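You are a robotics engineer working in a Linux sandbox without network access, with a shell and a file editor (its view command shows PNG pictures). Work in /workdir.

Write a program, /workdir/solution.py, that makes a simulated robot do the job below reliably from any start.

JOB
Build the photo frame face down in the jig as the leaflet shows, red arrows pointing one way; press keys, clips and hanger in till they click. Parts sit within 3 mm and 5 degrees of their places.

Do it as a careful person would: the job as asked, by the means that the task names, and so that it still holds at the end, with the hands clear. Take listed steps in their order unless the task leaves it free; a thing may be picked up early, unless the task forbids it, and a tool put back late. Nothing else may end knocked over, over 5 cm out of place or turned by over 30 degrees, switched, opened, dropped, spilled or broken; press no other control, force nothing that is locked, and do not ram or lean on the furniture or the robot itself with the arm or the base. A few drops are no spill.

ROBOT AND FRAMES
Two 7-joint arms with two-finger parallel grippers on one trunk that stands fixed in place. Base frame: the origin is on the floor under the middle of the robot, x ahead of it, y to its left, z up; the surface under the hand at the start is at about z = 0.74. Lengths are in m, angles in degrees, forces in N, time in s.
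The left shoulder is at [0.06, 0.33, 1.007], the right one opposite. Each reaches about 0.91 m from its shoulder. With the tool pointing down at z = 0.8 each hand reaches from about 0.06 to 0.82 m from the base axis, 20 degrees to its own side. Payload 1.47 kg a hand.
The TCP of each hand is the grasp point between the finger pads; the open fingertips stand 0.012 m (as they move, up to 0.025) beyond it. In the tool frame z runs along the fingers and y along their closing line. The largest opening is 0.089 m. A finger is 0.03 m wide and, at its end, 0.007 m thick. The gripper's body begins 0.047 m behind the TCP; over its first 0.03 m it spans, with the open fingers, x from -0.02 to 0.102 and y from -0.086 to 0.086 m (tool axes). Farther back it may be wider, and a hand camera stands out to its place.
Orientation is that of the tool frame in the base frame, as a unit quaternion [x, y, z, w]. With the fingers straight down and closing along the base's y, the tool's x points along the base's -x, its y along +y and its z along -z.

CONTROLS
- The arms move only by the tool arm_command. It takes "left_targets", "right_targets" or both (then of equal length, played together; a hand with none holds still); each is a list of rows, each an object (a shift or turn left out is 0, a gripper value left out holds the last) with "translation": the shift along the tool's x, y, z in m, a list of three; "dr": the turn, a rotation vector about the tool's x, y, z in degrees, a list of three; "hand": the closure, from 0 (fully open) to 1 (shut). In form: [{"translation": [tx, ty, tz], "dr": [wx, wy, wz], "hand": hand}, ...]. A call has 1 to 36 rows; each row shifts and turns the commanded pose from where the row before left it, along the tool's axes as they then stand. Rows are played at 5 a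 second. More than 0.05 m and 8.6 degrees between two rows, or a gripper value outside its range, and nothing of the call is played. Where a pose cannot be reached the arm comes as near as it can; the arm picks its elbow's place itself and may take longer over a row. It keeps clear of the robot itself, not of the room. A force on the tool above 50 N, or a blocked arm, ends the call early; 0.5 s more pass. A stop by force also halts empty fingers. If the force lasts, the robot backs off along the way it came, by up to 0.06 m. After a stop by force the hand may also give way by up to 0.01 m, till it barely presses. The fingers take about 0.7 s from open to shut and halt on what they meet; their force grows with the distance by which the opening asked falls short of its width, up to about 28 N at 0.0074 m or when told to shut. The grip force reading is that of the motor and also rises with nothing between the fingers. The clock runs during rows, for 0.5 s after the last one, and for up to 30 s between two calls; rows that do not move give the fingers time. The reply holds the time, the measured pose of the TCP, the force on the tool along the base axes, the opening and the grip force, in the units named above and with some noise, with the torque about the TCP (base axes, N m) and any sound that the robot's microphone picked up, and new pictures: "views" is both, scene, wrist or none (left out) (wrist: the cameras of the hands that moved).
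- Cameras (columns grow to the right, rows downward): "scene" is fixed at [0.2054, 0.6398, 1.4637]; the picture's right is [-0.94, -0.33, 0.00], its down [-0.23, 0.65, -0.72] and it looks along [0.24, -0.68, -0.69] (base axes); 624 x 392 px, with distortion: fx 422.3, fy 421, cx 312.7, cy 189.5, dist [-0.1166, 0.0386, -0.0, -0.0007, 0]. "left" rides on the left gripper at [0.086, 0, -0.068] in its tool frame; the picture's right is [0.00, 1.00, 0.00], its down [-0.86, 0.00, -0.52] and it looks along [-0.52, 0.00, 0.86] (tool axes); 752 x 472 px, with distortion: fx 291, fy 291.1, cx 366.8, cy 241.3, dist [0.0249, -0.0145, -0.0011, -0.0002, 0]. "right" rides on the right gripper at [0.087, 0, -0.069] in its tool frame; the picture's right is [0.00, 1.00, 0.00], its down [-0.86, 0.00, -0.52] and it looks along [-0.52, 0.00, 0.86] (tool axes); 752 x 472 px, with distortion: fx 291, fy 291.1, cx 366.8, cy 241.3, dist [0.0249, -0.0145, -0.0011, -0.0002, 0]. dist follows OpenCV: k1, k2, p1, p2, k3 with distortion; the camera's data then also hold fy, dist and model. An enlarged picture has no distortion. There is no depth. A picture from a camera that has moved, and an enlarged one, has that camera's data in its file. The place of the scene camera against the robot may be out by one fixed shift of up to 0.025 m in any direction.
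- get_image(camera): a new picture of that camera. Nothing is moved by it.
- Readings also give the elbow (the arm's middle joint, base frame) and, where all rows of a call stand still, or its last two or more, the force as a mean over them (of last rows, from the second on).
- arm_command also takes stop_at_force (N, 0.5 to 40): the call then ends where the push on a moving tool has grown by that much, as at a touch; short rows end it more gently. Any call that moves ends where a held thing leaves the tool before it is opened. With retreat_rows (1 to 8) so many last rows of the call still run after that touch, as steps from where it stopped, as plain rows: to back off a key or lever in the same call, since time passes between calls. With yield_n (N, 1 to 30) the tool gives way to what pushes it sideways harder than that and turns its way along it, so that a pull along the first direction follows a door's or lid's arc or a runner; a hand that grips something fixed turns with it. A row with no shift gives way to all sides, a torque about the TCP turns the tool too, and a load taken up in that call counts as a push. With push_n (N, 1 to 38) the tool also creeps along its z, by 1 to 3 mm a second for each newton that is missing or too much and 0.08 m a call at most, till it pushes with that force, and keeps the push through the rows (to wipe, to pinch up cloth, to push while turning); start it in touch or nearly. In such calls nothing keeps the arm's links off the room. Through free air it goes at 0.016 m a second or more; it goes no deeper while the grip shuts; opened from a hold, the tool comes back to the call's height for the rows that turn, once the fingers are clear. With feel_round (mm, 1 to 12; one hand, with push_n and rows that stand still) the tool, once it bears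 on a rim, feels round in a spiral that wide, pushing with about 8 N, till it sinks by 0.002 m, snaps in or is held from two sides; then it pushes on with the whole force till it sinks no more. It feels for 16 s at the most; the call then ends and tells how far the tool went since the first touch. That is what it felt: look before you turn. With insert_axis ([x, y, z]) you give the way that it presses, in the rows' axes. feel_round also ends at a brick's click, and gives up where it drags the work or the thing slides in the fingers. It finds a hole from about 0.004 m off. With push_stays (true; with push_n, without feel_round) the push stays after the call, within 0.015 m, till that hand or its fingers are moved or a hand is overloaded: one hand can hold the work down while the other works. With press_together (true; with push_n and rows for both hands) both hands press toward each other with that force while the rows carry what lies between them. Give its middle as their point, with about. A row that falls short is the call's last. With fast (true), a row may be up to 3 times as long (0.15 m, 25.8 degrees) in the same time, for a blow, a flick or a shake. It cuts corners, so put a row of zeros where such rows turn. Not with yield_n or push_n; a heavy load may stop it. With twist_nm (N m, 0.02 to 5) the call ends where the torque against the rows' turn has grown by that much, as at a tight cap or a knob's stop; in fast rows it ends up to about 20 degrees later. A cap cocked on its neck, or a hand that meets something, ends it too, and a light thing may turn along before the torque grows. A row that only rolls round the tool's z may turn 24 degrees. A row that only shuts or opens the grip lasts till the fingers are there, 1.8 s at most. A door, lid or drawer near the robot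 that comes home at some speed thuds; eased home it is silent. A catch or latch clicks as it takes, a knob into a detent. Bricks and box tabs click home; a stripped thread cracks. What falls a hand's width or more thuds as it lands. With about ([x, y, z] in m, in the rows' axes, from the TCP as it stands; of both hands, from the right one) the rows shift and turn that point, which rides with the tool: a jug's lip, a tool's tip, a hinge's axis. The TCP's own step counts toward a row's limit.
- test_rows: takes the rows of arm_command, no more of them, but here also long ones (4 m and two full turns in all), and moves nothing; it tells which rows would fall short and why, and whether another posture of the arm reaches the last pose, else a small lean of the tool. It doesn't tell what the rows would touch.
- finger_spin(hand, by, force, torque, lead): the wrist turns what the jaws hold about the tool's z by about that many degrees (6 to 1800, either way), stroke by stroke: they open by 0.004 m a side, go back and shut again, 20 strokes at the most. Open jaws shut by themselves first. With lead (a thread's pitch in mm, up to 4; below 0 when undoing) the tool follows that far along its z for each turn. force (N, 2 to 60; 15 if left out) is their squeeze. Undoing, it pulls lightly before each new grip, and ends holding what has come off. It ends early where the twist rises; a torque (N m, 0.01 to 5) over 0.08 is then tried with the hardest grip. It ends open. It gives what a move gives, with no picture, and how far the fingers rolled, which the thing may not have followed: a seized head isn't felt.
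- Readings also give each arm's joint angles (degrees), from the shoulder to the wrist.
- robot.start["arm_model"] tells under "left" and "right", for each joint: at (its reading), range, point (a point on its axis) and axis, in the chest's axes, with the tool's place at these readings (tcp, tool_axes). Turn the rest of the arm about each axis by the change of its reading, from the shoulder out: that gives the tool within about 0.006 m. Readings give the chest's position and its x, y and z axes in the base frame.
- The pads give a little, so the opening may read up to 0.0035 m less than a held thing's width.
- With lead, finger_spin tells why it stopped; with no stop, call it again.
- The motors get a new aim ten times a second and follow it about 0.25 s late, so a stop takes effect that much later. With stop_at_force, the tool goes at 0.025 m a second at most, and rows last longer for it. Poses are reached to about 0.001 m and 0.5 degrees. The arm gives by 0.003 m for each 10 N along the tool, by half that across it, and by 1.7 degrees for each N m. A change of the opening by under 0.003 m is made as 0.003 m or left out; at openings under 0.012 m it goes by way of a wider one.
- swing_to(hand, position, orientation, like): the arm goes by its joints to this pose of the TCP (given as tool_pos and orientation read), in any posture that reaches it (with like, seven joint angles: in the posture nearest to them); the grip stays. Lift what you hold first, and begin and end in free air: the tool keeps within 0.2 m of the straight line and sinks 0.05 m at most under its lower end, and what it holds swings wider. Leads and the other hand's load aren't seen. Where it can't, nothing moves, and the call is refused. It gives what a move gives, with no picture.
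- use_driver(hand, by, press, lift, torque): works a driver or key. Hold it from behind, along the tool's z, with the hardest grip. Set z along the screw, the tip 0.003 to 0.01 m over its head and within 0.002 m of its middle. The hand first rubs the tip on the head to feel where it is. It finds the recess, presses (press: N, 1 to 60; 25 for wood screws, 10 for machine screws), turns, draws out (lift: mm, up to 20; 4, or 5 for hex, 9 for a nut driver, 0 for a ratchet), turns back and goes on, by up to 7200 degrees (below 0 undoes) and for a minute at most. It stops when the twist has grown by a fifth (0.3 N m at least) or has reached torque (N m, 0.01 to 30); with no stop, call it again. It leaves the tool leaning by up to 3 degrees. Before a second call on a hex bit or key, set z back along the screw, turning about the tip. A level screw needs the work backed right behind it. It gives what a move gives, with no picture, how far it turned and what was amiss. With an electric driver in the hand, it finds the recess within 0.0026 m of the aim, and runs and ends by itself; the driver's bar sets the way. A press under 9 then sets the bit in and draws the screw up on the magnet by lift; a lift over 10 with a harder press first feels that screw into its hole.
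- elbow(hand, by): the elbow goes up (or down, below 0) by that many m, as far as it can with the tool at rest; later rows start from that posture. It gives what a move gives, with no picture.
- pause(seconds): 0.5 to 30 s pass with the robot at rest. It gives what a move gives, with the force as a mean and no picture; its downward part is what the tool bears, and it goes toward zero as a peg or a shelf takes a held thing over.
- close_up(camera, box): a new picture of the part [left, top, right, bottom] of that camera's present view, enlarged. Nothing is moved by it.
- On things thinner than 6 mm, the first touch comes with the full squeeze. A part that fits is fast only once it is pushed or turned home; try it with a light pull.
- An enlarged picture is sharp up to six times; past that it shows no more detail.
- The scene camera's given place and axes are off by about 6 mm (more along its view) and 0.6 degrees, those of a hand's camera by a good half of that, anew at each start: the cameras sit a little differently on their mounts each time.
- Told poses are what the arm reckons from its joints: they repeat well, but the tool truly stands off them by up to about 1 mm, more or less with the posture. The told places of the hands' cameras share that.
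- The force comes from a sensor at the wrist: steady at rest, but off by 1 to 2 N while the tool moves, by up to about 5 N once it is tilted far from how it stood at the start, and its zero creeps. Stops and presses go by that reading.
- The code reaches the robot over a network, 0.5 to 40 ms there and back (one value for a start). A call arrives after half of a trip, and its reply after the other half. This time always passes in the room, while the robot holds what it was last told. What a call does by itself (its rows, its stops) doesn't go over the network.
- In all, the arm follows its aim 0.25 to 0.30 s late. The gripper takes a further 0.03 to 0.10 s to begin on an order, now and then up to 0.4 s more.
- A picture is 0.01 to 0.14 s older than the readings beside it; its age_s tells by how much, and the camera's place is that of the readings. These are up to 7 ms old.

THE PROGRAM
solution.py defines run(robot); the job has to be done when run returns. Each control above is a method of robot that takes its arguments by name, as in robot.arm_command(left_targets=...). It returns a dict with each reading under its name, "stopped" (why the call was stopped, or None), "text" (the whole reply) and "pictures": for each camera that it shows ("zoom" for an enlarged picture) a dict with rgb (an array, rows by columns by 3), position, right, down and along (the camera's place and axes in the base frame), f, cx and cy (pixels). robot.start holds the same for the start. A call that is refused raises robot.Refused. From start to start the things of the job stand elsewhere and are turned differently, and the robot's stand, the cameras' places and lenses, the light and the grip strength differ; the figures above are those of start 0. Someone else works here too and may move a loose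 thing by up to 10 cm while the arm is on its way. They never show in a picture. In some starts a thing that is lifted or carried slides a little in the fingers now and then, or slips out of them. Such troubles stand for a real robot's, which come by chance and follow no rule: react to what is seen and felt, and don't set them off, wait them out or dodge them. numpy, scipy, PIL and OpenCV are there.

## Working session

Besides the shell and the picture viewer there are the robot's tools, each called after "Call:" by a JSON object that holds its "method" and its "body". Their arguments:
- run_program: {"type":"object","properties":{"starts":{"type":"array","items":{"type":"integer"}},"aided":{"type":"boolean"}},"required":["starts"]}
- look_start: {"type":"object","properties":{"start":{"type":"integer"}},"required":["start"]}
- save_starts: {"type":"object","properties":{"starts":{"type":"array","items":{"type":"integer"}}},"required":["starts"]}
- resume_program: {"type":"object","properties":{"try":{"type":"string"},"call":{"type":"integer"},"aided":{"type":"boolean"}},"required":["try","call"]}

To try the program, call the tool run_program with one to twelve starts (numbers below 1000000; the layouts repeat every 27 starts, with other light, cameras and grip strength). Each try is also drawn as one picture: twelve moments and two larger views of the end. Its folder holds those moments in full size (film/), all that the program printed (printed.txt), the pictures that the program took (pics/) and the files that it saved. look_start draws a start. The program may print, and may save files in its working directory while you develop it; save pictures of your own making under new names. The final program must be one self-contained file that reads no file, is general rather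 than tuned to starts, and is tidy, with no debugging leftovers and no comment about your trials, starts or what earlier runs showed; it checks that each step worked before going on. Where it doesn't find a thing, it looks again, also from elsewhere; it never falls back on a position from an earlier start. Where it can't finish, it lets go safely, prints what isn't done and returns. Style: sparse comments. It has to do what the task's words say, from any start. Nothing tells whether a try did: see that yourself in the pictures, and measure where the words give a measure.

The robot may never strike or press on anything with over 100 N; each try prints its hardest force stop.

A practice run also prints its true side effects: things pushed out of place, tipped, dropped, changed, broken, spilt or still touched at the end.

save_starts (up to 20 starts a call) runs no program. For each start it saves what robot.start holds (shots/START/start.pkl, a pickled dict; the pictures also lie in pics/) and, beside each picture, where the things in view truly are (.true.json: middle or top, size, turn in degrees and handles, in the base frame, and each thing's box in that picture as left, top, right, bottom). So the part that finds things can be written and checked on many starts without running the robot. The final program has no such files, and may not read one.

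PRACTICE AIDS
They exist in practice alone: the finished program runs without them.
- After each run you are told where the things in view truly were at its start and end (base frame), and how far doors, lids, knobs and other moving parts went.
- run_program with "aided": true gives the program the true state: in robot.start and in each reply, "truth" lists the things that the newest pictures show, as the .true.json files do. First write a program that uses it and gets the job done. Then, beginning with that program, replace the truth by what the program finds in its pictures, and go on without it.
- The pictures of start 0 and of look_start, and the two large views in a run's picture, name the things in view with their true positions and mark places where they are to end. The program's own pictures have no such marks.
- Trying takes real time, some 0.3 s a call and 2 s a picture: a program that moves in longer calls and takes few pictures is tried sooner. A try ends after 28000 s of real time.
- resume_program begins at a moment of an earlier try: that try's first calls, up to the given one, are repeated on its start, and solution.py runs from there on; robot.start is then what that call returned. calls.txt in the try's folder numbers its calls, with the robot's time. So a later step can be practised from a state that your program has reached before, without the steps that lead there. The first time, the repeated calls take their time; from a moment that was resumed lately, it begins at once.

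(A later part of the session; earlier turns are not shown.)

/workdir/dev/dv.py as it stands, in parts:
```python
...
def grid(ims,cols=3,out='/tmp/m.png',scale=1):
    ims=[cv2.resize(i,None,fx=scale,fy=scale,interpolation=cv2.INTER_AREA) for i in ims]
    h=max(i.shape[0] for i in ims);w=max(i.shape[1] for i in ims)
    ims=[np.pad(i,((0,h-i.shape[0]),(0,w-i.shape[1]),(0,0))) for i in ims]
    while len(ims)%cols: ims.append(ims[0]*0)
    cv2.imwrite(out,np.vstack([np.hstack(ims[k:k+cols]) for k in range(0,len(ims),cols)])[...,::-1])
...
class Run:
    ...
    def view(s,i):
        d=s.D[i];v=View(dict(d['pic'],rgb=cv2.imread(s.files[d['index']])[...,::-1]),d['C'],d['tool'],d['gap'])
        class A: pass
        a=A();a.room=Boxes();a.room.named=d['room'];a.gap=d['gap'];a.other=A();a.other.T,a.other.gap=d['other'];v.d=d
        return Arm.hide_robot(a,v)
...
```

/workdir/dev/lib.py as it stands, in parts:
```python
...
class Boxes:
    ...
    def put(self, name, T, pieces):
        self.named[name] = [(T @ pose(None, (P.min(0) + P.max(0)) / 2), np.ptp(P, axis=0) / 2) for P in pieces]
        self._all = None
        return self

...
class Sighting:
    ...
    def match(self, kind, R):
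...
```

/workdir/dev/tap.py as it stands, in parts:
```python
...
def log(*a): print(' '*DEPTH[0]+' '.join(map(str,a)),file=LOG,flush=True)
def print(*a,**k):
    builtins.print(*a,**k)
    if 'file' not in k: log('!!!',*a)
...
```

```bash
cd /workdir && wc runs/016_start0/log.txt && sed -n 1,175p runs/016_start0/log.txt | cut -c1-190
```

```text
 1000 16460 88010 runs/016_start0/log.txt
> locate #0
 # 2 r swing_to [] [ 300.2 -499.9 1020. ] [0.1, 0.1, 0.1] 0.0889 
 > fence #6 None
 # 8 l swing_to [] [ 299.6  500.3 1020.4] [-0.2, -0.1, 0.2] 0.0889 
 > calibrate #11
 < calibrate True 0.1s
 # 18 r swing_to [] [ 413.2 -224.1  883.8] [-0.1, 0.5, 0.1] 0.0889 
 > fence #21 None
 > calibrate #24
 < calibrate True 0.1s
 > fence #32 None
< locate None 4.1s
> gather #32 long rail 2 [ -0. 270.   5.]
 # 34 l swing_to [] [ 497.7  247.8 1000.2] [0.0, 0.2, 0.2] 0.0889 
 > inspect_flat #37 [ 10. 382.   9.] [long rail short rail]
 < inspect_flat v10 2.3s
 > inspect_flat #43 [ 10. 238.  10.] [long rail short rail]
 < inspect_flat v12 2.0s
< gather None 6.2s
> direct_grasp #49 <long rail [ 10. 166.  10.] up [-0.   -0.01  1.  ] err [ 0.4  0.5 -1.3] tilt 1/0 yaw 0/0.0> T[  0. -64.  10.] 0.003
< direct_grasp <G right w30.0 2.05 z[ 0.  0. -1.] in[ 0.   -3.   37.47]> 0.1s
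> pick #49 <long rail [ 10. 166.  10.] up [-0.   -0.01  1.  ] err [ 0.4  0.5 -1.3] tilt 1/0 yaw 0/0.0> <G right w30.0 2.05 z[ 0.  0. -1.] in[ 0.   -3.   37.47]>
 fit0 long rail [v14 v15] 1.00 [-0.55 -0.02  1.07] [ 0.27 -0.2  -0.12] err [-0.2  0.5 -0.3] tilt 0/0 yaw 0/0.0
 # 62 r  [3.5] [554.3  86.2 786.7] [0.1, 0.1, 0.1] 0.0348 
 shut 0.0299 [-0.1  0.3  0.1]
> put_rail #66 right T[  0. -64.  10.]
 fit1 marks [v16 v17] 0.94 [-0.33  0.07  0.24] [ 0.01  0.02 -0.09] 
 fit2 long rail [v18] 0.97 [ 0.41 -0.03 -0.1 ] [-0.05 -0.16  0.13] err [ 0.2  1.1 -0.1] tilt 0/0 yaw -180/-180.0
 # 79 r  [8] [ 544.3 -149.5  808.2] [0.0, 0.2, -0.4] 0.0299 
 # 80 r  [8] [ 543.8 -148.4  805.3] [-0.2, 0.5, 0.0] 0.0299 
 # 81 r  [8] [ 544.8 -147.8  795. ] [-0.3, 0.0, 0.7] 0.0299 stopped in row 14 (right hand): the force on the tool changed by as much as was asked
< put_rail True 0.2s
> gather #84 long rail 1 [  0. 270.   5.]
> direct_grasp #84 <long rail [ 10. 381.   9.] up [-0.    0.01  1.  ] err [-0.3  0.7 -1.5] tilt 1/0 yaw 0/0.0> T[ 0. 64. 10.] 0.003
< direct_grasp <G left w30.0 2.05 z[ 0.  0. -1.] in[-0.    3.   37.47]> 0.0s
> pick #84 <long rail [ 10. 381.   9.] up [-0.    0.01  1.  ] err [-0.3  0.7 -1.5] tilt 1/0 yaw 0/0.0> <G left w30.0 2.05 z[ 0.  0. -1.] in[-0.    3.   37.47]>
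 fit3 long rail [v19 v20] 1.00 [-0.84 -0.82  0.3 ] [-0.03 -0.39 -0.02] err [-1.1 -0.1 -1.2] tilt 1/0 yaw 0/0.0
 # 96 l  [3.5] [553.8 301.9 785.7] [0.1, 0.3, 0.7] 0.0356 
 shut 0.0304 [0.3 0.2 0.8]
> put_rail #100 left T[ 0. 64. 10.]
 fit4 marks [v21 v22] 0.99 [-1.23  0.25  0.37] [-0.01  0.    0.04] 
 fit5 long rail [v23] 0.76 [ 0.05 -0.03 -0.9 ] [-0.06 -0.11  0.3 ] err [-2.9 -0.6 -2. ] tilt 0/4 yaw -0/0.0
 fit6 long rail [v23] 0.96 [ 1.73 -0.03 -1.5 ] [-0.03 -0.32  0.31] err [-1.2 -0.6 -1.4] tilt 0/4 yaw -0/0.0
 fit7 long rail [v23] 0.96 [ 1.73 -0.03 -1.5 ] [-0.04  9.66  0.3 ] err [-1.2 -0.6 -1.4] tilt 0/4 yaw -0/0.0
 fit8 long rail [v23] 0.78 [ 0.62 -0.04 -1.4 ] [ -0.05 -10.07   0.3 ] err [-2.3 -0.6 -1.5] tilt 0/4 yaw -0/0.0
 fit9 long rail [v23] 0.96 [ 1.75 -0.03 -4.47] [-0.03 -0.33  0.3 ] err [-1.2 -0.6 -1.4] tilt 0/4 yaw -0/0.0
 fit10 long rail [v23] 0.96 [ 1.74 -0.03 -4.47] [-0.04  9.65  0.3 ] err [-1.2 -0.6 -1.4] tilt 0/4 yaw -0/0.0
 fit11 long rail [v23] 0.97 [ 1.59 -0.03 -4.46] [ -0.03 -10.29   0.3 ] err [-1.3 -0.6 -1.4] tilt 0/4 yaw -0/0.0
 fit12 long rail [v23] 0.74 [ 2.03 -0.03 -1.06] [-0.11  0.32  0.3 ] err [-4.9 -0.6 -1.9] tilt 1/4 yaw -0/0.0
 fit13 long rail [v23] 0.71 [ 1.26 -0.03 -1.24] [-0.15 10.06  0.29] err [-5.6 -0.6 -1.7] tilt 0/4 yaw -0/0.0
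 fit14 long rail [v23] 0.74 [-5.31 -0.12  0.07] [-0.36 -8.1   0.46] err [-12.2  -0.5  -3.1] tilt 2/4 yaw -0/0.0
 fit15 long rail [v23] 0.74 [ 1.76 -0.04 -3.93] [-0.12  0.37  0.31] err [-5.1 -0.6 -2. ] tilt 1/4 yaw -0/0.0
 fit16 long rail [v23] 0.96 [ 5.73 -0.01 -4.43] [-0.04  9.64  0.3 ] err [-1.2 -0.6 -1.4] tilt 0/4 yaw -0/0.0
 fit17 long rail [v23] 0.73 [-5.42 -0.14 -2.85] [-0.35 -8.14  0.45] err [-12.2  -0.5  -3.2] tilt 2/4 yaw -0/0.0
 fit18 long rail [v23] 0.96 [-2.26 -0.05 -1.53] [-0.03 -0.31  0.3 ] err [-1.2 -0.6 -1.4] tilt 0/4 yaw -0/0.0
 fit19 long rail [v23] 0.96 [-2.27 -0.05 -1.52] [-0.05  9.67  0.3 ] err [-1.2 -0.6 -1.4] tilt 0/4 yaw -0/0.0
 fit20 long rail [v23] 0.96 [-2.25 -0.05 -1.55] [ -0.02 -10.29   0.31] err [-1.2 -0.6 -1.4] tilt 0/4 yaw -0/0.0
 fit21 long rail [v23] 0.96 [-2.25 -0.05 -4.5 ] [-0.03 -0.32  0.3 ] err [-1.2 -0.6 -1.4] tilt 0/4 yaw -0/0.0
 fit22 long rail [v23] 0.96 [-2.25 -0.05 -4.48] [-0.04  9.66  0.3 ] err [-1.2 -0.6 -1.4] tilt 0/4 yaw -0/0.0
 fit23 long rail [v23] 0.96 [-2.24 -0.06 -4.51] [ -0.02 -10.29   0.31] err [-1.2 -0.6 -1.4] tilt 0/4 yaw -0/0.0
 # 113 l  [8] [542.7 -13.4 807.1] [0.0, 0.1, -0.2] 0.0304 
 # 114 l  [8] [542.3 -15.3 804.2] [-0.1, 0.6, 0.0] 0.0304 
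 # 115 l  [8] [543.1 -15.8 794.5] [-1.2, 0.7, 7.0] 0.0304 
< put_rail True 0.3s
> gather #118 short rail 2 [ -0. 270.   5.]
> direct_grasp #118 <short rail [ 10. 238.  11.] up [-0.    0.01  1.  ] err [ 0.1  0.6 -1. ] tilt 1/0 yaw 0/0.0> T[89.  0. 10.] 0.003
< direct_grasp <G right w30.0 2.01 z[ 0.  0. -1.] in[-0.   -3.   37.47]> 0.1s
> pick #118 <short rail [ 10. 238.  11.] up [-0.    0.01  1.  ] err [ 0.1  0.6 -1. ] tilt 1/0 yaw 0/0.0> <G right w30.0 2.01 z[ 0.  0. -1.] in[-0.   -3.   37.47]>
 fit24 short rail [v24] 1.00 [-0.33 -0.05  0.73] [-0.62 -0.23 -0.15] err [-0.3  0.6 -0.3] tilt 0/0 yaw 0/0.0
 # 128 r  [3.5] [554.8 158.1 786.1] [-0.1, 0.2, 0.3] 0.0359 
 shut 0.0299 [0.  0.1 0.2]
> put_rail #132 right T[89.  0. 10.]
 fit25 marks [v25 v26] 0.98 [-0.38  0.17  0.8 ] [-0.02  0.03  0.14] 
 fit26 short rail [v27] 0.94 [ 0.48 -0.03  0.03] [-0.07 -0.09  0.09] err [ 0.2  0.4 -0.7] tilt 0/1 yaw -90/-90.0
 # 145 r  [8] [638.8 -80.7 809.2] [-0.1, 0.1, -0.2] 0.0299 
 # 146 r  [8] [637.  -80.9 806.3] [0.1, 0.2, -0.3] 0.0299 
 # 147 r  [8] [636.2 -81.  805.1] [-0.4, 0.1, -0.1] 0.0299 stopped in row 7 (right hand): the force on the tool changed by as much as was asked
< put_rail False 0.2s
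> put_rail #149 right T[89.  0. 10.]
 fit27 marks [v28 v29] 0.95 [-0.39  0.22  0.81] [-0.02  0.03  0.12] 
 fit28 short rail [v30] 0.96 [ 0.08 -0.01 -0.07] [-0.02  0.07 -0.01] err [-0.4  0.4 -0.1] tilt 0/0 yaw -90/-90.0
 # 158 r  [8] [639.  -80.8 809. ] [-0.1, 0.2, -0.3] 0.0299 
 # 159 r  [8] [637.4 -80.5 806.2] [-0.2, 0.3, -0.3] 0.0299 
 # 160 r  [8] [637.2 -80.4 805.9] [-0.5, 0.2, 0.0] 0.0299 stopped in row 6 (right hand): the force on the tool changed by as much as was asked
< put_rail False 0.1s
> put_rail #162 right T[89.  0. 10.]
 fit29 marks [v31 v32] 0.95 [-0.3   0.31  0.86] [-0.01  0.03  0.11] 
 fit30 short rail [v33] 0.96 [ 0.02 -0.   -0.04] [-0.01  0.01 -0.01] err [-0.1  0.3 -0.6] tilt 0/0 yaw -90/-90.0
 # 174 r  [8] [638.  -80.6 809.9] [-0.2, 0.3, -0.4] 0.0299 
 # 175 r  [8] [636.8 -80.6 806.5] [-0.1, 0.1, -0.4] 0.0299 
 # 176 r  [8] [636.4 -80.9 795.3] [-2.1, -0.8, 5.0] 0.0299 
< put_rail True 0.2s
> gather #179 short rail 1 [  0. 270.   5.]
> direct_grasp #179 <short rail [ 10. 309.  10.] up [-0. -0.  1.] err [-0.1  0.6 -1.2] tilt 0/0 yaw 0/0.0> T[-89.   0.  10.] 0.003
< direct_grasp <G left w30.0 2.08 z[ 0.  0. -1.] in[ 0.    3.   37.47]> 0.1s
> pick #179 <short rail [ 10. 309.  10.] up [-0. -0.  1.] err [-0.1  0.6 -1.2] tilt 0/0 yaw 0/0.0> <G left w30.0 2.08 z[ 0.  0. -1.] in[ 0.    3.   37.47]>
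 # 181 r swing_to [] [ 300.7 -500.  1020.7] [-0.2, 0.4, -0.1] 0.0359 
 fit31 short rail [v34 v35] 1.00 [-0.88 -1.04 -0.16] [-0.21 -0.38 -0.01] err [-1.  -0.4 -1.3] tilt 0/0 yaw 0/0.0
 # 191 l  [3.5] [554.6 229.9 785.5] [0.3, 0.0, 1.4] 0.0364 
 shut 0.0 [-0.1  0.2 -0.1]
!!! short rail 4: the fingers did not close on the short rail; looking again.
> recover #194
> gather #199 short rail 1 [ 10. 310.  10.]
 > inspect_flat #202 [ 47. 268.  11.] [long rail short rail]
 < inspect_flat v37 1.6s
< gather None 3.1s
> direct_grasp #208 <short rail [ 47. 269.  11.] up [-0.    0.01  1.  ] err [-0.4 -0.8 -1.1] tilt 0/0 yaw 1/1.0> T[-89.   0.  10.] 0.003
< direct_grasp <G left w30.0 2.08 z[ 0.  0. -1.] in[ 0.    3.   37.47]> 0.0s
> pick #208 <short rail [ 47. 269.  11.] up [-0.    0.01  1.  ] err [-0.4 -0.8 -1.1] tilt 0/0 yaw 1/1.0> <G left w30.0 2.08 z[ 0.  0. -1.] in[ 0.    3.   37.47]>
 fit32 short rail [v39 v40] 0.99 [-0.7  -0.12 -0.22] [-0.49 -0.34  0.01] err [-1.1 -0.9 -1.3] tilt 0/0 yaw 1/1.0
 # 220 l  [3.5] [590.4 189.6 785.5] [-0.1, -0.2, 1.0] 0.0359 
 shut 0.0307 [-0.3  0.3  1.2]
> put_rail #224 left T[-89.   0.  10.]
 fit33 marks [v41 v42] 0.95 [-0.5  -0.15  0.78] [-0.01 -0.03  0.18] 
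 fit34 short rail [v43] 0.88 [ 0.48  0.07 -0.53] [ 0.23 -1.44 -0.31] err [ 0.4 -2.5 -2.7] tilt 2/6 yaw 91/91.0
 # 237 l  [8] [450.7 -83.8 807.4] [-0.1, 0.1, -0.1] 0.0307 
 # 238 l  [8] [452.3 -83.8 805.3] [0.0, 0.0, -0.4] 0.0307 
 # 239 l  [8] [452.9 -83.6 794.8] [0.7, 1.1, 6.2] 0.0307 
< put_rail True 0.2s
> gather #242 key 4 [-100.  250.    5.]
 > inspect_small #245 [-205.  114.   -4.] dark
 < inspect_small <clip [-211.  110.   -4.] up [ 0.96 -0.07 -0.28] err [ 0.1 -0.8 -1.3] tilt 106/106 yaw -44/136.0> 1.7s
 > inspect_small #256 [-167.  133.    5.] dark
 < inspect_small <key [-168.  134.    7.] up [-0.01  0.01  1.  ] err [ 0.1 -0.6 -0.3] tilt 1/0 yaw -91/134.0> 1.5s
 > inspect_small #267 [-162.  339.    4.] dark
 < inspect_small <key [-166.  344.    7.] up [ 0.   -0.01  1.  ] err [-0.  -0.4 -0.4] tilt 1/0 yaw 135/-180.0> 1.6s
 > inspect_small #278 [-225.  236.   -4.] dark
  # 287 l swing_to [] [359.6 157.  880. ] [0.1, 0.1, 0.2] 0.0889 
 > inspect_small #293 [-137.  406.    4.] dark
 < inspect_small <key [-138.  406.    7.] up [-0.    0.01  1.  ] err [-0.2 -0.4 -0.3] tilt 0/0 yaw -135/-90.0> 1.5s
 > inspect_small #304 [-34. 424.   4.] dark
 < inspect_small <key [-33. 425.   7.] up [-0.01 -0.01  1.  ] err [ 0.1 -0.2 -0.7] tilt 0/0 yaw 166/-149.0> 1.5s
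 > inspect_small #315 [-224.  360.   -4.] dark
  # 324 l swing_to [] [359.9 305.8 879.7] [0.2, -0.1, 0.2] 0.0889 
< gather None 11.5s
> direct_grasp #327 <key [-168.  134.    7.] up [-0.01  0.01  1.  ] err [ 0.1 -0.6 -0.3] tilt 1/0 yaw -91/134.0> T[ 92. -67.  24.] 0.003
< direct_grasp <G right w9.7 2.15 z[ 0.  0. -1.] in[ 5.    0.   24.99]> 0.3s
> pick #327 <key [-168.  134.    7.] up [-0.01  0.01  1.  ] err [ 0.1 -0.6 -0.3] tilt 1/0 yaw -91/134.0> <G right w9.7 2.15 z[ 0.  0. -1.] in[ 5.    0.   24.99]>
 # 329 l swing_to [] [ 300.4  500.6 1019.3] [0.3, 0.0, 0.0] 0.0889 
 # 332 r swing_to [] [377.6 106.1 880.2] [-0.3, 0.1, 0.0] 0.0359 
 fit35 key [v67 v68] 0.92 [-0.41  0.64  0.6 ] [-1.95  1.11 -0.25] err [-0.3  0.   0.3] tilt 1/0 yaw -91/134.0
 # 342 r  [3.5] [377.   57.1 779.6] [-0.5, 0.2, 0.0] 0.0151 
 shut 0.0099 [-0.5  0.2  0. ]
> put_small #346 right T[ 92. -67.  24.]
 fit36 marks [v69 v70] 0.80 [ 0.19  0.13 -0.12] [0.02 0.02 0.21] 
 fit37 key [v71] 0.79 [ 0.16 -0.    0.06] [ 0.3  -0.15  0.09] err [ 0.5  0.9 -0.3] tilt 0/1 yaw 45/-90.0
 fit38 key [v71] 0.84 [-0.01 -0.05  0.23] [ 0.38 -0.16  0.41] err [ 0.4  0.9 -0.5] tilt 0/1 yaw 45/-90.0
 fit39 key [v71] 0.83 [-0.   -0.03  0.22] [0.33 9.79 0.34] err [ 0.4  0.8 -0.5] tilt 0/1 yaw 45/-90.0
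 fit40 key [v71] 0.83 [-0.02 -0.04  0.23] [  0.4  -10.07   0.33] err [ 0.4  0.8 -0.5] tilt 0/1 yaw 45/-90.0
 fit41 key [v71] 0.82 [-0.06 -0.01 -2.72] [ 0.32 -0.13  0.26] err [ 0.4  0.8 -0.5] tilt 0/1 yaw 45/-90.0
 fit42 key [v71] 0.81 [-0.05 -0.   -2.72] [0.3  9.74 0.26] err [ 0.4  0.8 -0.5] tilt 0/1 yaw 45/-90.0
 fit43 key [v71] 0.69 [-3.05 -0.06  0.99] [-0.2  -4.44  0.63] err [-1.6 -1.1 -4.2] tilt 6/1 yaw 44/-90.0
 fit46 key [v71] 0.81 [ 3.87 -0.    0.35] [  0.31 -10.07   0.18] err [ 0.3  0.7 -0.6] tilt 0/1 yaw 45/-90.0
 fit47 key [v71] 0.82 [ 3.77  0.   -2.53] [ 0.32 -0.17  0.29] err [ 0.2  0.7 -0.7] tilt 0/1 yaw 45/-90.0
 fit48 key [v71] 0.81 [ 3.92  0.01 -2.67] [0.29 9.72 0.26] err [ 0.4  0.8 -0.6] tilt 0/1 yaw 45/-90.0
 fit49 key [v71] 0.82 [ 3.78  0.01 -2.56] [  0.33 -10.06   0.25] err [ 0.3  0.7 -0.7] tilt 0/1 yaw 45/-90.0
 # 359 r  [3] [ 633.  -150.4  802.8] [-0.3, 0.4, 0.7] 0.0099 stopped in row 18 (right hand): the force on the tool changed by as much as was asked
 > press #361 right [ 92. -67.  30.]  0
  # 365 r  [3] [ 637.2 -147.8  803.4] [-0.7, 0.2, 0.8] 0.0 stopped in row 16 (right hand): the force on the tool changed by as much as was asked
  # 366 r  [10] [ 637.  -148.   803.3] [-0.1, 0.3, 1.3] 0.0 stopped in row 15 (right hand): the force on the tool changed by as much as was asked
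  # 367 r  [17] [ 638.2 -147.3  802.4] [-5.2, -1.4, 14.6] 0.0 heard: snap
 < press True 0.0s
< put_small True 0.6s
> gather #369 key 3 [-100.  250.    5.]
> direct_grasp #369 <key [-165.  342.    6.] up [ 0.   -0.01  1.  ] err [-0.  -0.4 -0.4] tilt 1/0 yaw 135/-180.0> T[92. 67. 24.] 0.003
< direct_grasp <G right w9.7 2.15 z[ 0.  0. -1.] in[ 5.    0.   24.99]> 0.3s
> pick #369 <key [-165.  342.    6.] up [-0.    0.01  1.  ] err [-0.  -0.4 -0.4] tilt 1/0 yaw -45/-180.0> <G right w9.7 2.15 z[ 0.  0. -1.] in[ 5.    0.   24.99]>
 fit56 key [v72 v73] 0.87 [-0.44  0.65  0.4 ] [-0.99  0.48  0.23] err [-0.4  0.2 -0. ] tilt 1/0 yaw -45/-180.0
 # 381 r  [3.5] [375.  264.5 779.9] [-0.5, 0.2, 0.2] 0.0148 
 shut 0.0099 [-0.6  0.2  0.3]
> put_small #385 right T[92. 67. 24.]
 fit57 marks [v74 v75] 0.85 [ 0.3  -0.17  1.51] [-0.   -0.02 -0.21] 
 fit58 key [v76] 0.82 [ 0.17  0.05 -0.3 ] [ 0.02  0.67 -0.27] err [-0.4  0.2 -0.5] tilt 1/1 yaw -45/-180.0
 # 398 r  [3] [633.  -10.4 803.1] [-0.5, 0.4, 0.5] 0.0099 stopped in row 21 (right hand): the force on the tool changed by as much as was asked
 > press #400 right [92. 67. 31.]  1
```

View /workdir/runs/016_start0/film.png

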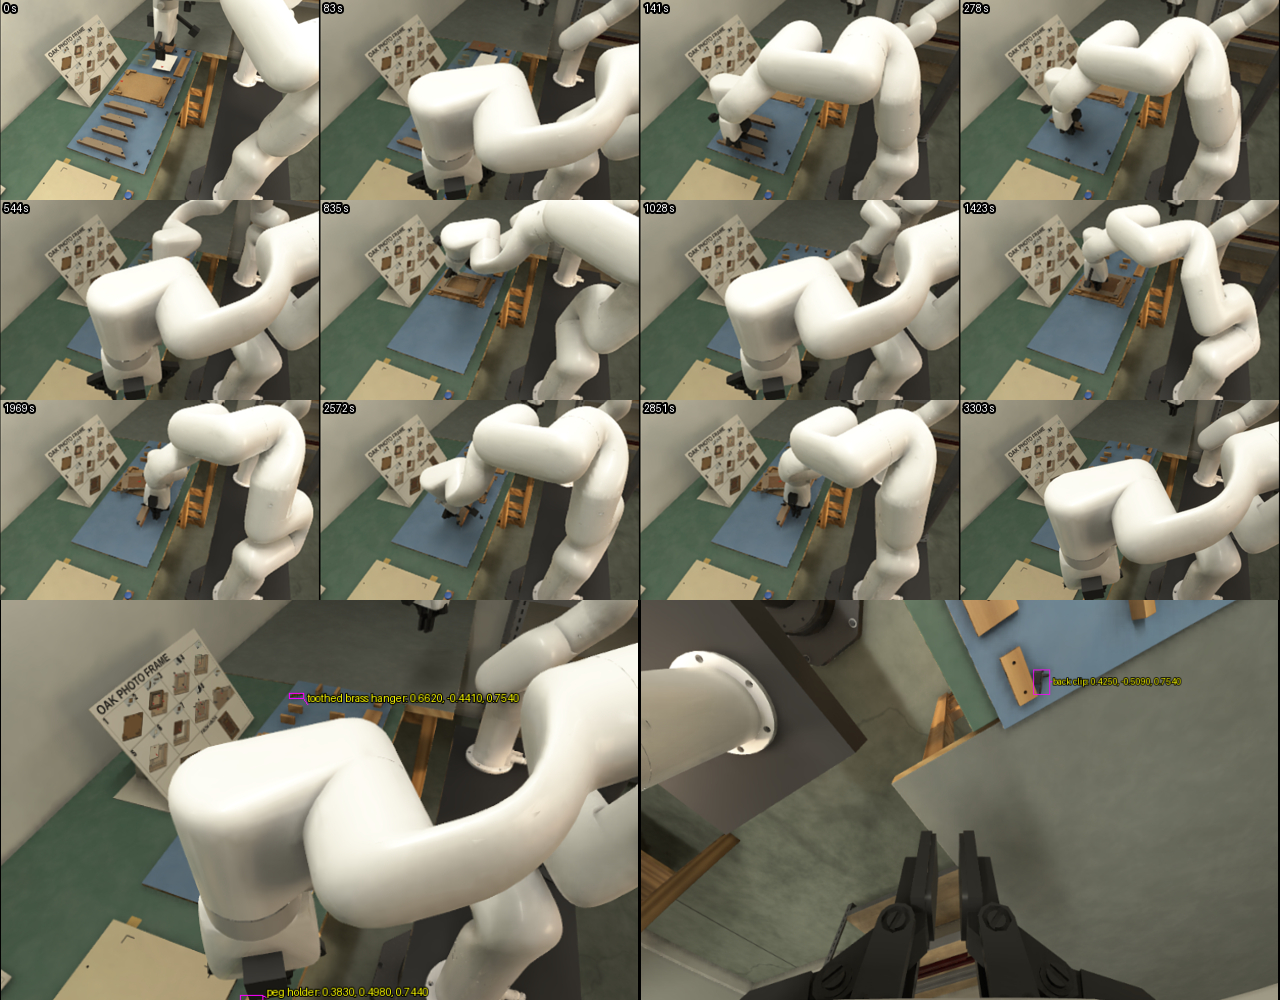

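```bash
cd /workdir && cat > dev/lg.py <<'E'
import sys,glob,re
f=sorted(glob.glob(f'/workdir/runs/{sys.argv[1]}/log.txt'))[-1];a,b=(int(x) for x in sys.argv[2:4]) if len(sys.argv)>2 else (0,1e9);n=0;last=None
for l in open(f):
    m=re.search(r'# ?(\d+)',l)
    if m: n=int(m[1])
    m=re.match(r'\s*fit\d+ [a-z ]+(\[[^]]*\])',l)
    if m and m[1]==last: continue
    last=m and m[1]
    if a<=n<=b and not re.search('swing_to \[\].*\d $|> gather|< gather|> direct_g|> handover_g|< put.*True|< press True',l):
        l=re.sub(r'stopped in row (\d+) \(\w+ hand\): (the force on the tool changed by as much as was asked)?',r'STOP\1 ',l)
        print(re.sub(r'(?<=\S) +',' ',l.rstrip()).replace('[ ','[')[:210])
E
python3 dev/lg.py 016_start0 400 1010
```

```text
 > press #400 right [92. 67. 31.] 1
  # 402 r [3] [637.6 -13.8 803.6] [-0.6, 0.2, 0.8] 0.0 STOP17
  # 403 r [10] [638. -13.3 803.5] [-0.7, 0.2, 1.6] 0.0 STOP15
  # 404 r [17] [638.1 -13.2 802.5] [-5.4, -2.4, 13.6] 0.0 heard: snap
< direct_grasp <G left w9.7 2.14 z[0. 0. -1.] in[5. 0. 24.99]> 0.3s
> pick #406 <key [-137. 404. 7.] up [-0. 0.01 1. ] err [-0.2 -0.4 -0.3] tilt 0/0 yaw -135/-90.0> <G left w9.7 2.14 z[0. 0. -1.] in[5. 0. 24.99]>
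 fit59 key [v77 v78] 0.95 [0.36 0.48 -0.68] [-0.39 0.23 -0.13] err [0.2 0.1 -1. ] tilt 1/0 yaw -135/-90.0
 # 419 l [3.5] [410.4 326.7 778.4] [0.4, 0.2, 0.0] 0.0148
 shut 0.0099 [0.7 0.1 -0.2]
> put_small #423 left T[-92. -67. 24.]
 fit60 marks [v79 v80] 0.86 [-1.13 1.04 -0.13] [-0.03 -0.02 -0.05]
 fit61 key [v81] 0.87 [-0.13 -0.04 -1.19] [-0.25 0.08 -0.03] err [-1.2 0.1 -1.9] tilt 0/1 yaw -45/0.0
 # 436 l [3] [448.8 -145.3 803.2] [0.3, 0.1, 0.5] 0.0099 STOP17
 > press #438 left [-93. -66. 30.] 2
  # 442 l [3] [452.4 -149.3 803.8] [0.1, 0.3, 0.6] 0.0 STOP15
  # 443 l [10] [452.7 -149.6 803.8] [0.1, 0.1, 1.4] 0.0 STOP14
  # 444 l [17] [452.8 -149.7 802.4] [-2.1, 4.6, 14.1] 0.0 heard: snap
< direct_grasp <G left w9.7 2.15 z[0. 0. -1.] in[5. 0. 24.99]> 0.3s
> pick #446 <key [-33. 425. 7.] up [-0.01 -0.01 1. ] err [0.1 -0.2 -0.7] tilt 0/0 yaw 166/-149.0> <G left w9.7 2.15 z[0. 0. -1.] in[5. 0. 24.99]>
 fit62 key [v82 v83] 0.86 [-0.91 -0.27 -0.49] [-1.01 -2.48 0.17] err [-0.8 -0.5 -1.2] tilt 3/0 yaw 166/-149.0
 # 458 l [3.5] [504.1 343.4 777.9] [0.3, 0.1, 0.3] 0.0148
 shut 0.0099 [0.3 0.4 0.1]
> put_small #462 left T[-92. 67. 24.]
 fit63 marks [v84 v85] 0.82 [-1.27 0.92 0.6 ] [-0. -0. 0.46]
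 fit64 key [v86] 0.89 [0.63 -0.03 -0.98] [-0.14 -1.12 -0.15] err [0.1 -0.1 -1.5] tilt 1/3 yaw 45/90.0
 # 475 l [3] [456.4 -10.5 803.4] [-0.4, 0.3, 0.8] 0.0099 STOP17
 > press #477 left [-93. 68. 30.] 3
  # 479 l [3] [452.7 -14.4 803.7] [0.4, 0.3, 0.7] 0.0 STOP16
  # 480 l [10] [452.8 -14.7 803.6] [0.1, 0.5, 1.3] 0.0 STOP12
  # 481 l [17] [452.7 -15.2 802.7] [-0.8, 0.9, 1.7] 0.0 heard: snap|STOP20
> inspect_flat #483 [85. -215. 26.] [glass] T[631. -298. 772.]
< inspect_flat v87 0.2s
> plan_pinch #490 <glass [86. -215. 26.] up [-0. 0. 1.] err [0.4 1. -1.3] tilt 0/0 yaw 90/0.0> T[0. 0. 22.]
< plan_pinch [right <pinch [1. 0. 0.] 40 1 [-76. -18. -0.]> T[0. 0. 22.]] 0.7s
> take_sheet #490 right <glass [86. -215. 26.] up [-0. 0. 1.] err [0.4 1. -1.3] tilt 0/0 yaw 90/0.0> <pinch [1. 0. 0.] 40 1 [-76. -18. -0.]>
 fit65 glass [v89 v90] 0.98 [-0.13 0.12 0.3 ] [0.11 -0.19 -0.04] err [0.3 1.1 -1. ] tilt 0/0 yaw 90/0.0
 # 502 r [3.5] [648. -378. 787.] [-1.1, 0.7, 0.2] 0.0164
> put_sheet #506 right T[0. 0. 22.]
 fit66 glass [v91 v92] 0.96 [-1.4 1.8 -0.48] [-0.34 0.65 -0.27] err [-1.1 -0.4 0. ] tilt 40/40 yaw -0/-90.0
 # 522 r [1.5] [494.1 -100.4 875.9] [-0.8, 0.6, 0.3] 0.0021 STOP23
> inspect_flat #526 [-45. -215. 26.] [photo] T[500. -296. 773.]
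< inspect_flat v93 0.2s
> plan_pinch #533 <photo [-45. -216. 27.] up [-0. -0. 1.] err [-0.1 0.2 0.1] tilt 0/0 yaw 90/0.0> T[0. 0. 24.]
< plan_pinch [right <pinch [1. 0. 0.] 40 1 [-76. 0. 0.]> T[0. 0. 24.]] 0.5s
> take_sheet #533 right <photo [-45. -216. 27.] up [-0. -0. 1.] err [-0.1 0.2 0.1] tilt 0/0 yaw 90/0.0> <pinch [1. 0. 0.] 40 1 [-76. 0. 0.]>
 fit67 photo [v95 v96] 1.00 [0.19 0.01 -0.52] [0.12 0.04 -0.04] err [0.1 0.2 -0.5] tilt 0/0 yaw 90/0.0
 # 545 r [3.5] [500. -378.7 787.5] [-1.3, 0.6, 0.4] 0.0164
> put_sheet #549 right T[0. 0. 24.]
 fit68 photo [v97 v98] 1.00 [-1.08 2.19 -0.29] [-0.26 0.11 0.49] err [-1.1 -0.7 -0.4] tilt 40/40 yaw 0/-90.0
 # 565 r [1.5] [493.3 -82.2 882.2] [-0.4, 0.7, 0.6] 0.0021 STOP19
> inspect_flat #569 [25. -370. 27.] [back] T[570. -451. 773.]
< inspect_flat v99 1.5s
> plan_pinch #576 <back [24. -409. 18.] up [0.01 0.47 0.88] err [0.6 0.9 -0.5] tilt 28/29 yaw -0/-90.0> T[0. 0. 26.]
< plan_pinch [right <pinch [1. 0. 0.] 40 -1 [-76. 18. 0.]> T[0. 0. 26.]] 0.2s
> take_sheet #576 right <back [24. -409. 18.] up [0.01 0.47 0.88] err [0.6 0.9 -0.5] tilt 28/29 yaw -0/-90.0> <pinch [1. 0. 0.] 40 -1 [-76. 18. 0.]>
 fit69 back [v101 v102] 0.98 [0.59 0.34 0.37] [0.62 0.22 0.02] err [1.2 1.2 -0.1] tilt 29/29 yaw -0/-90.0
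 # 586 r [3.5] [487.2 -479.8 785. ] [-0.5, 0.6, 0.1] 0.0187
> put_sheet #589 right T[0. 0. 26.]
 fit70 back [v103 v104] 0.97 [-3.98 -6.68 -0.78] [-0.54 -0.09 -6.14] err [-1.5 -0.2 -0.5] tilt 41/41 yaw -7/-94.0
 # 604 r [1.5] [494.8 -64.4 883.7] [-0.3, 0.7, -0.1] 0.0036 STOP21
 > inspect_small #613 [-209. -310. -4.] dark
 < inspect_small <clip [-210. -315. -4.] up [0.96 -0.08 -0.27] err [0.9 -0.1 -1.2] tilt 106/106 yaw 9/-170.0> 1.7s
 > inspect_small #624 [-39. -194. 4.] dark
 < inspect_small None 17.5s
 > inspect_small #637 [-120. -394. 4.] dark
 < inspect_small <clip [-118. -399. 5.] up [-0.96 -0.08 -0.28] err [0.8 0.3 -0.8] tilt 106/106 yaw -11/168.0> 1.7s
 > inspect_small #647 [-63. -373. 4.] dark
 < inspect_small <clip [-59. -376. 5.] up [-0.96 -0.09 -0.28] err [0.7 0.8 -0.8] tilt 106/106 yaw 35/-148.0> 1.8s
 > inspect_small #658 [56. -396. 4.] dark
 < inspect_small None 16.2s
 > inspect_small #668 [-3. -396. 4.] dark
 < inspect_small <clip [0. -394. -3.] up [0.96 0.07 0.29] err [211.1 -78.6 0.3] tilt 73/106 yaw -13/-170.0> 16.5s
 > inspect_small #677 [-38. -254. 4.] dark
 < inspect_small None 15.7s
< handover_grasps [<G right w3.4 0.87 z[-0.96 0. 0.28] in[18.12 0. 21.53]> <G left w4.9 2.27 z[0. 0. -1.] in[8. 0. 27.41]> T[497. -83. 847.]] 0.2s
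> pick #686 <clip [-210. 108. -4.] up [0.96 -0.07 -0.28] err [0.1 -0.8 -1.3] tilt 106/106 yaw -44/136.0> <G right w3.4 0.87 z[-0.96 0. 0.28] in[18.12 0. 21.53]>
 fit71 clip [v128 v129] 0.90 [-0.64 1.21 -0.03] [2.16 0.44 -0.25] err [-0.5 0.4 -1.3] tilt 107/106 yaw -48/136.0
 # 696 r [3.5] [319.7 42.4 767.5] [-0.3, 0.5, -0.1] 0.0096
 shut 0.0031 [-0.3 0.6 -0.2]
> hand_over #700 <G right w3.4 0.87 z[-0.96 0. 0.28] in[18.12 0. 21.53]> <G left w4.9 2.27 z[0. 0. -1.] in[8. 0. 27.41]> T[497. -83. 847.]
 fit72 clip [v130] 0.92 [0.44 -0.04 -1.15] [-0.71 0.5 0.35] err [0.2 0. -0.4] tilt 52/51 yaw -90/87.0
 fit73 clip [v131 v132] 0.89 [-0.6 0.76 1.2 ] [1.07 -1.97 -1.13] err [0.1 -0.5 0.7] tilt 51/51 yaw -94/87.0
 # 717 l [3.5] [504.2 -63.8 865.7] [0.2, 0.0, -0.3] 0.0109
 shut 0.0047 [0. -0.3 0. ]
> put_small #724 left T[0. -61. 30.]
 fit74 marks [v133 v134] 1.00 [-0.1 1.14 -0.29] [0.01 0.02 0.28]
 fit75 clip [v135] 0.82 [-0.04 0.01 0.13] [0.01 0.32 -0.07] err [-0.6 0.4 -1.4] tilt 0/0 yaw -0/180.0
 # 738 l [3] [545.8 -135.5 806.9] [0.2, -0.1, 0.1] 0.0047 STOP17
 # 739 l [10] [546. -135.5 806.9] [0.1, 0.1, 0.9] 0.0047 STOP15
 # 740 l [17] [546.3 -135.8 806.6] [-3.8, 4.5, 14.0] 0.0047
 # 741 l [24] [546.5 -136. 805.3] [-9.5, 10.3, 29.1] 0.0047 heard: snap
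< handover_grasps [<G right w3.4 1.17 z[-0.99 0. 0.1 ] in[17.23 0. 20.82]> <G left w4.9 2.27 z[0. 0. -1.] in[8. 0. 27.41]> T[497. -85. 845.]] 0.5s
> pick #744 <clip [-211. -313. -4.] up [0.96 -0.08 -0.27] err [0.9 -0.1 -1.2] tilt 106/106 yaw 9/-170.0> <G right w3.4 1.17 z[-0.99 0. 0.1 ] in[17.23 0. 20.82]>
 fit76 clip [v136 v137] 0.88 [-0.32 -0.07 0.57] [-0.67 1.53 0.02] err [0.6 -0.2 -0.6] tilt 107/106 yaw 10/-170.0
 # 757 r [3.5] [318.7 -397.2 770. ] [-0.6, 0.6, -0.1] 0.0099
 shut 0.0031 [-0.6 0.6 -0.2]
> hand_over #761 <G right w3.4 1.17 z[-0.99 0. 0.1 ] in[17.23 0. 20.82]> <G left w4.9 2.27 z[0. 0. -1.] in[8. 0. 27.41]> T[497. -85. 845.]
 fit77 clip [v138] 0.88 [-0.33 0.04 -0.44] [0.14 1.65 -0.03] err [0.5 0.1 -0.4] tilt 46/45 yaw -89/90.0
 fit78 clip [v139 v140] 0.82 [-0.53 0.4 1.32] [-0.2 -1.24 0.05] err [0.1 -0.9 0.7] tilt 46/45 yaw -91/90.0
 # 778 l [3.5] [506.1 -67.7 864.6] [-0.2, 0.2, -0.6] 0.0109
 shut 0.0047 [-0.1 1.1 -0.3]
> put_small #785 left T[0. 61. 30.]
 fit79 marks [v141 v142] 1.00 [0.61 -0.72 -0.26] [0.01 -0.02 0.25]
 fit80 clip [v143] 0.81 [-0.1 0.03 0.38] [-0.01 1.64 -0.08] err [-0.2 -2.1 -1.9] tilt 2/1 yaw -180/0.0
 # 798 l [3] [545.9 -29.4 806.7] [0.4, 0.1, 0.1] 0.0047 STOP18
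 # 799 l [10] [546.2 -29.5 806.7] [-0.1, 0.4, 0.5] 0.0047 STOP13
 # 800 l [17] [546.3 -29.6 806.7] [-0.3, 0.5, 0.7] 0.0047 STOP20
 # 801 l [24] [546.6 -30.2 806.4] [-7.6, 7.0, 21.3] 0.0047
 # 802 l [31] [547.4 -30.6 804.9] [-18.0, 14.5, 42.7] 0.0052 heard: snap
 # 805 l [] [545.5 -30. 814.9] [-0.3, -0.2, -0.3] 0.0117 STOP4 the held thing left the tool
!!! clip 2: left arm stopped: STOP4 the held thing left the tool; the commanded pose is now the measured one; looking again.
> recover #805
< handover_grasps [<G right w3.4 0.87 z[0.96 0. 0.28] in[18.12 0. 20.92]> <G left w4.9 2.27 z[0. 0. -1.] in[8. 0. 27.41]> T[513. -85. 847.]] 0.2s
> pick #810 <clip [-60. -374. 6.] up [-0.96 -0.09 -0.28] err [-60.3 -321.2 -26.8] tilt 106/0 yaw 35/-179.0> <G right w3.4 0.87 z[0.96 0. 0.28] in[18.12 0. 20.92]>
 fit81 clip [v144 v145] 0.96 [0.16 0.03 -0.33] [-0.3 -1.17 -0.35] err [0.8 0.9 -1.1] tilt 107/106 yaw 32/-148.0
 # 825 r [3.5] [502.9 -445.9 775.3] [-0.6, 0.6, -0.1] 0.0099
 shut 0.0031 [-0.5 0.9 -0.2]
> hand_over #828 <G right w3.4 0.87 z[0.96 0. 0.28] in[18.12 0. 20.92]> <G left w4.9 2.27 z[0. 0. -1.] in[8. 0. 27.41]> T[513. -85. 847.]
 fit82 clip [v146] 0.91 [0.26 0.02 -0.64] [0.07 0.37 -0.06] err [-0. -0.2 -0.2] tilt 53/52 yaw 91/-89.0
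 fit83 clip [v147 v148] 0.82 [-0.43 0.99 1.4 ] [-0.26 0.25 0.28] err [-0. -0.6 1. ] tilt 53/52 yaw 91/-89.0
 # 844 l [3.5] [505.3 -65.9 862.9] [0.1, -0.2, -0.2] 0.0104
 shut 0.0052 [0. 0. -0.1]
> put_small #851 left T[0. 61. 30.]
 fit84 marks [v149 v150] 0.92 [0.03 -1.79 -0.15] [-0.01 -0.04 0.22]
 fit85 clip [v151] 0.69 [0.2 0. 0.34] [0.01 0.6 -0.03] err [-0.4 -1.5 -1.4] tilt 0/1 yaw -180/0.0
 # 864 l [3] [548.2 -33.1 822.2] [-0.4, 0.8, 3.3] 0.0052 STOP5
 # 865 l [9, 3.5] [552.2 -29.7 815.3] [0.6, 0.4, 0.3] 0.0052 the left tool went since the first touch: [0.0038, 0.0035, -0.0068]|STOP2 it sank and bears again, or is held from two sides
< put_small False 0.4s
> put_small #867 left T[0. 61. 30.]
 fit104 marks [v152 v153] 0.93 [1.09 -1.53 -0.39] [-0.02 -0.05 -0. ]
 fit105 clip [v154] 0.46 [-0.27 -0.01 -0.32] [0. -0.79 0. ] err [0.1 -2.3 0.4] tilt 1/3 yaw -180/0.0
 # 880 l [3] [547.7 -23.7 824.3] [0.0, 0.3, 1.4] 0.0052 STOP5
 # 881 l [9, 3.5] [553.5 -16.5 816.9] [0.2, 0.1, 0.7] 0.0052 the left tool went since the first touch: [0.0055, 0.0073, -0.0075]|STOP2 it sank and bears again, or is held from two sides
< put_small False 0.4s
> put_small #883 left T[0. 61. 30.]
 fit124 marks [v155 v156] 0.92 [0.94 -1.9 -0.22] [-0.03 -0.03 0.14]
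 fit125 clip [v157] 0.63 [0.39 -0.07 -0.47] [0.06 -3.26 -0. ] err [0.5 -6.5 -4.7] tilt 4/4 yaw 180/0.0
 # 896 l [3] [546.8 -25. 824.1] [0.3, 0.7, 0.8] 0.0047 STOP5
 # 897 l [9, 3.5] [550.8 -24.5 816.9] [0.3, 0.2, 0.7] 0.0047 the left tool went since the first touch: [0.0037, 0.001, -0.007]|STOP2 it sank and bears again, or is held from two sides
< put_small False 0.4s
!!! clip 2: the clip does not go in; looking again.
> recover #899
 > set_down #901 left
  # 904 l [2.5] [410.5 90.4 784.9] [0.6, -0.1, -0.1] 0.0047 STOP19
 > inspect_small #910 [-134. 169. 5.] dark
 < inspect_small <clip [-135. 166. 7.] up [-0.06 -0.34 0.94] err [0.2 -1. -0.2] tilt 20/20 yaw 179/0.0> 18.4s
 > inspect_small #921 [0. 56. 34.] dark
 < inspect_small <clip [1. 53. 32.] up [-0.04 -0.01 1. ] err [0.3 -1. -0.2] tilt 2/0 yaw -179/0.0> 1.9s
< direct_grasp <G right w4.9 2.27 z[0. 0. -1.] in[8. 0. 27.41]> 0.1s
> pick #932 <clip [1. 53. 32.] up [-0.04 -0.01 1. ] err [0.3 -1. -0.2] tilt 2/0 yaw -179/0.0> <G right w4.9 2.27 z[0. 0. -1.] in[8. 0. 27.41]>
 fit144 clip [v165 v166] 0.90 [-0.06 1.59 2.4 ] [4.95 0.22 -0.54] err [0.3 0.6 2.2] tilt 6/0 yaw -180/0.0
 # 945 r [3.5] [545.1 -31.7 807.8] [-0.4, 0.9, -0.2] 0.0099
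 shut 0.0052 [-0.4 1. -0.2]
> put_small #947 right T[0. 61. 30.]
 fit145 marks [v167 v168] 0.25 [-0. -1.86 0.22] [0. -0. -0.07]
 fit146 clip [v169] 0.36 [0.36 0.01 0.26] [0.01 -0.12 0. ] err [-0.2 -2. 4.3] tilt 0/13 yaw -180/0.0
!!! clip 2: the place for the clip does not look as it should; looking again.
> recover #954
 > set_down #957 right
  # 958 r [] [474.3 58.5 826.6] [-0.4, 0.7, -0.7] 0.0052 heard: pop
  # 960 r [2.5] [475.1 59.3 813.6] [-0.4, 1.1, 0.4] 0.0052 STOP3
< direct_grasp <G left w4.9 2.21 z[0. 0. -1.] in[4. 0. 27.41]> 0.1s
> pick #963 <clip [-134. 164. 7.] up [-0.06 -0.34 0.94] err [-134.8 113. -43.2] tilt 20/13 yaw 179/0.0> <G left w4.9 2.21 z[0. 0. -1.] in[4. 0. 27.41]>
 fit165 clip [v170 v171] 0.07 [0.69 1.65 -0.61] [0.89 0.49 -0.04] err [1.9 29.7 -0.8] tilt 21/20 yaw 179/0.0
!!! clip 2: the clip is not where it was; looking again.
> recover #970
 > inspect_small #975 [-135. 142. 5.] dark
 < inspect_small <clip [-136. 138. 8.] up [-0.02 -0.34 0.94] err [0. 0.1 0.3] tilt 20/20 yaw 179/0.0> 17.1s
 > inspect_small #985 [-60. 139. 4.] dark
 > inspect_small #996 [46. 82. 28.] dark
 < inspect_small None 17.0s
 > inspect_small #1007 [-72. 237. 4.] dark
 < inspect_small None 17.1s/workdir/dev/lg.py:9: SyntaxWarning: invalid escape sequence '\['
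  if a<=n<=b and not re.search('swing_to \[\].*\d $|> gather|< gather|> direct_g|> handover_g|< put.*True|< press True',l):
```

```bash
cd /workdir && sed -i "s/re.search('swing_to/re.search(r'swing_to/" dev/lg.py
cd dev && cat > t2.py <<'E'
from dv import *
r=Run('016_start0')
for i in range(86,101): print(i,r.D[i]['call'],r.D[i]['arm'],[(t['centre'],t['tilt']) for t in r.true[i] if t['name']=='photo back'])
grid([r.view(i).rgb for i in (90,91,96,97,98,99,109,110,111,118,121,122)],3,scale=.65)
E
python3 t2.py; sed -n '49,84p' ../runs/016_start0/calls.txt | cut -c1-110; sed -n '32p;242p;327p;483p;607p;686p;744p;805p' ../runs/016_start0/calls.txt | cut -c1-60
```

```text
86 469 left [([0.57, -0.452, 0.776], 0)]
87 487 right [([0.57, -0.452, 0.776], 0)]
88 490 right [([0.57, -0.452, 0.776], 0)]
89 494 right [([0.57, -0.452, 0.776], 0)]
90 497 right [([0.57, -0.452, 0.776], 0)]
91 512 left [([0.578, -0.464, 0.776], 0)]
92 515 left [([0.578, -0.464, 0.776], 0)]
93 529 right [([0.578, -0.464, 0.776], 0)]
94 533 right [([0.578, -0.464, 0.776], 0)]
95 536 right [([0.578, -0.464, 0.776], 0)]
96 539 right [([0.578, -0.464, 0.776], 0)]
97 555 left [([0.568, -0.491, 0.766], 29)]
98 558 left [([0.568, -0.491, 0.766], 29)]
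99 572 right [([0.568, -0.491, 0.766], 29)]
100 576 right [([0.568, -0.491, 0.766], 29)]
49 77.7 s close_up
50 82.7 s arm_command
51 87.9 s arm_command
52 88.9 s pause
53 89.0 s close_up
54 90.3 s arm_command
55 91.4 s pause
56 91.4 s close_up
57 92.8 s arm_command
58 93.5 s arm_command
59 94.3 s arm_command
60 95.0 s arm_command
61 95.8 s arm_command
62 98.7 s arm_command
63 99.5 s arm_command
64 100.2 s arm_command
65 101.8 s arm_command
66 103.5 s arm_command
67 109.7 s arm_command
68 110.8 s pause
69 110.8 s close_up
70 112.2 s arm_command
71 113.2 s pause
72 113.2 s close_up
73 113.3 s close_up
74 114.7 s arm_command
75 115.4 s arm_command
76 116.2 s arm_command
77 116.9 s arm_command
78 117.7 s arm_command
79 120.4 s arm_command
80 121.8 s arm_command
81 125.5 s arm_command
82 126.9 s arm_command
83 127.8 s arm_command
84 129.2 s arm_command
32 54.5 s get_image
242 334.2 s arm_command
327 527.4 s close_up
483 769.1 s arm_command
607 1028.9 s arm_command
686 1218.9 s close_up
744 1329.8 s arm_command
805 1428.1 s arm_commandTraceback (most recent call last):
  File "/workdir/dev/t2.py", line 4, in <module>
    grid([r.view(i).rgb for i in (90,91,96,97,98,99,109,110,111,118,121,122)],3,scale=.65)
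          ~~~~~~^^^
  File "/workdir/dev/dv.py", line 65, in view
    return Arm.hide_robot(a,v)
           ~~~~~~~~~~~~~~^^^^^
  File "/workdir/dev/lib.py", line 788, in hide_robot
    view.blockers = self.blockers().put("own", view.tool, own)
                    ^^^^^^^^^^^^^
AttributeError: 'A' object has no attribute 'blockers'
```

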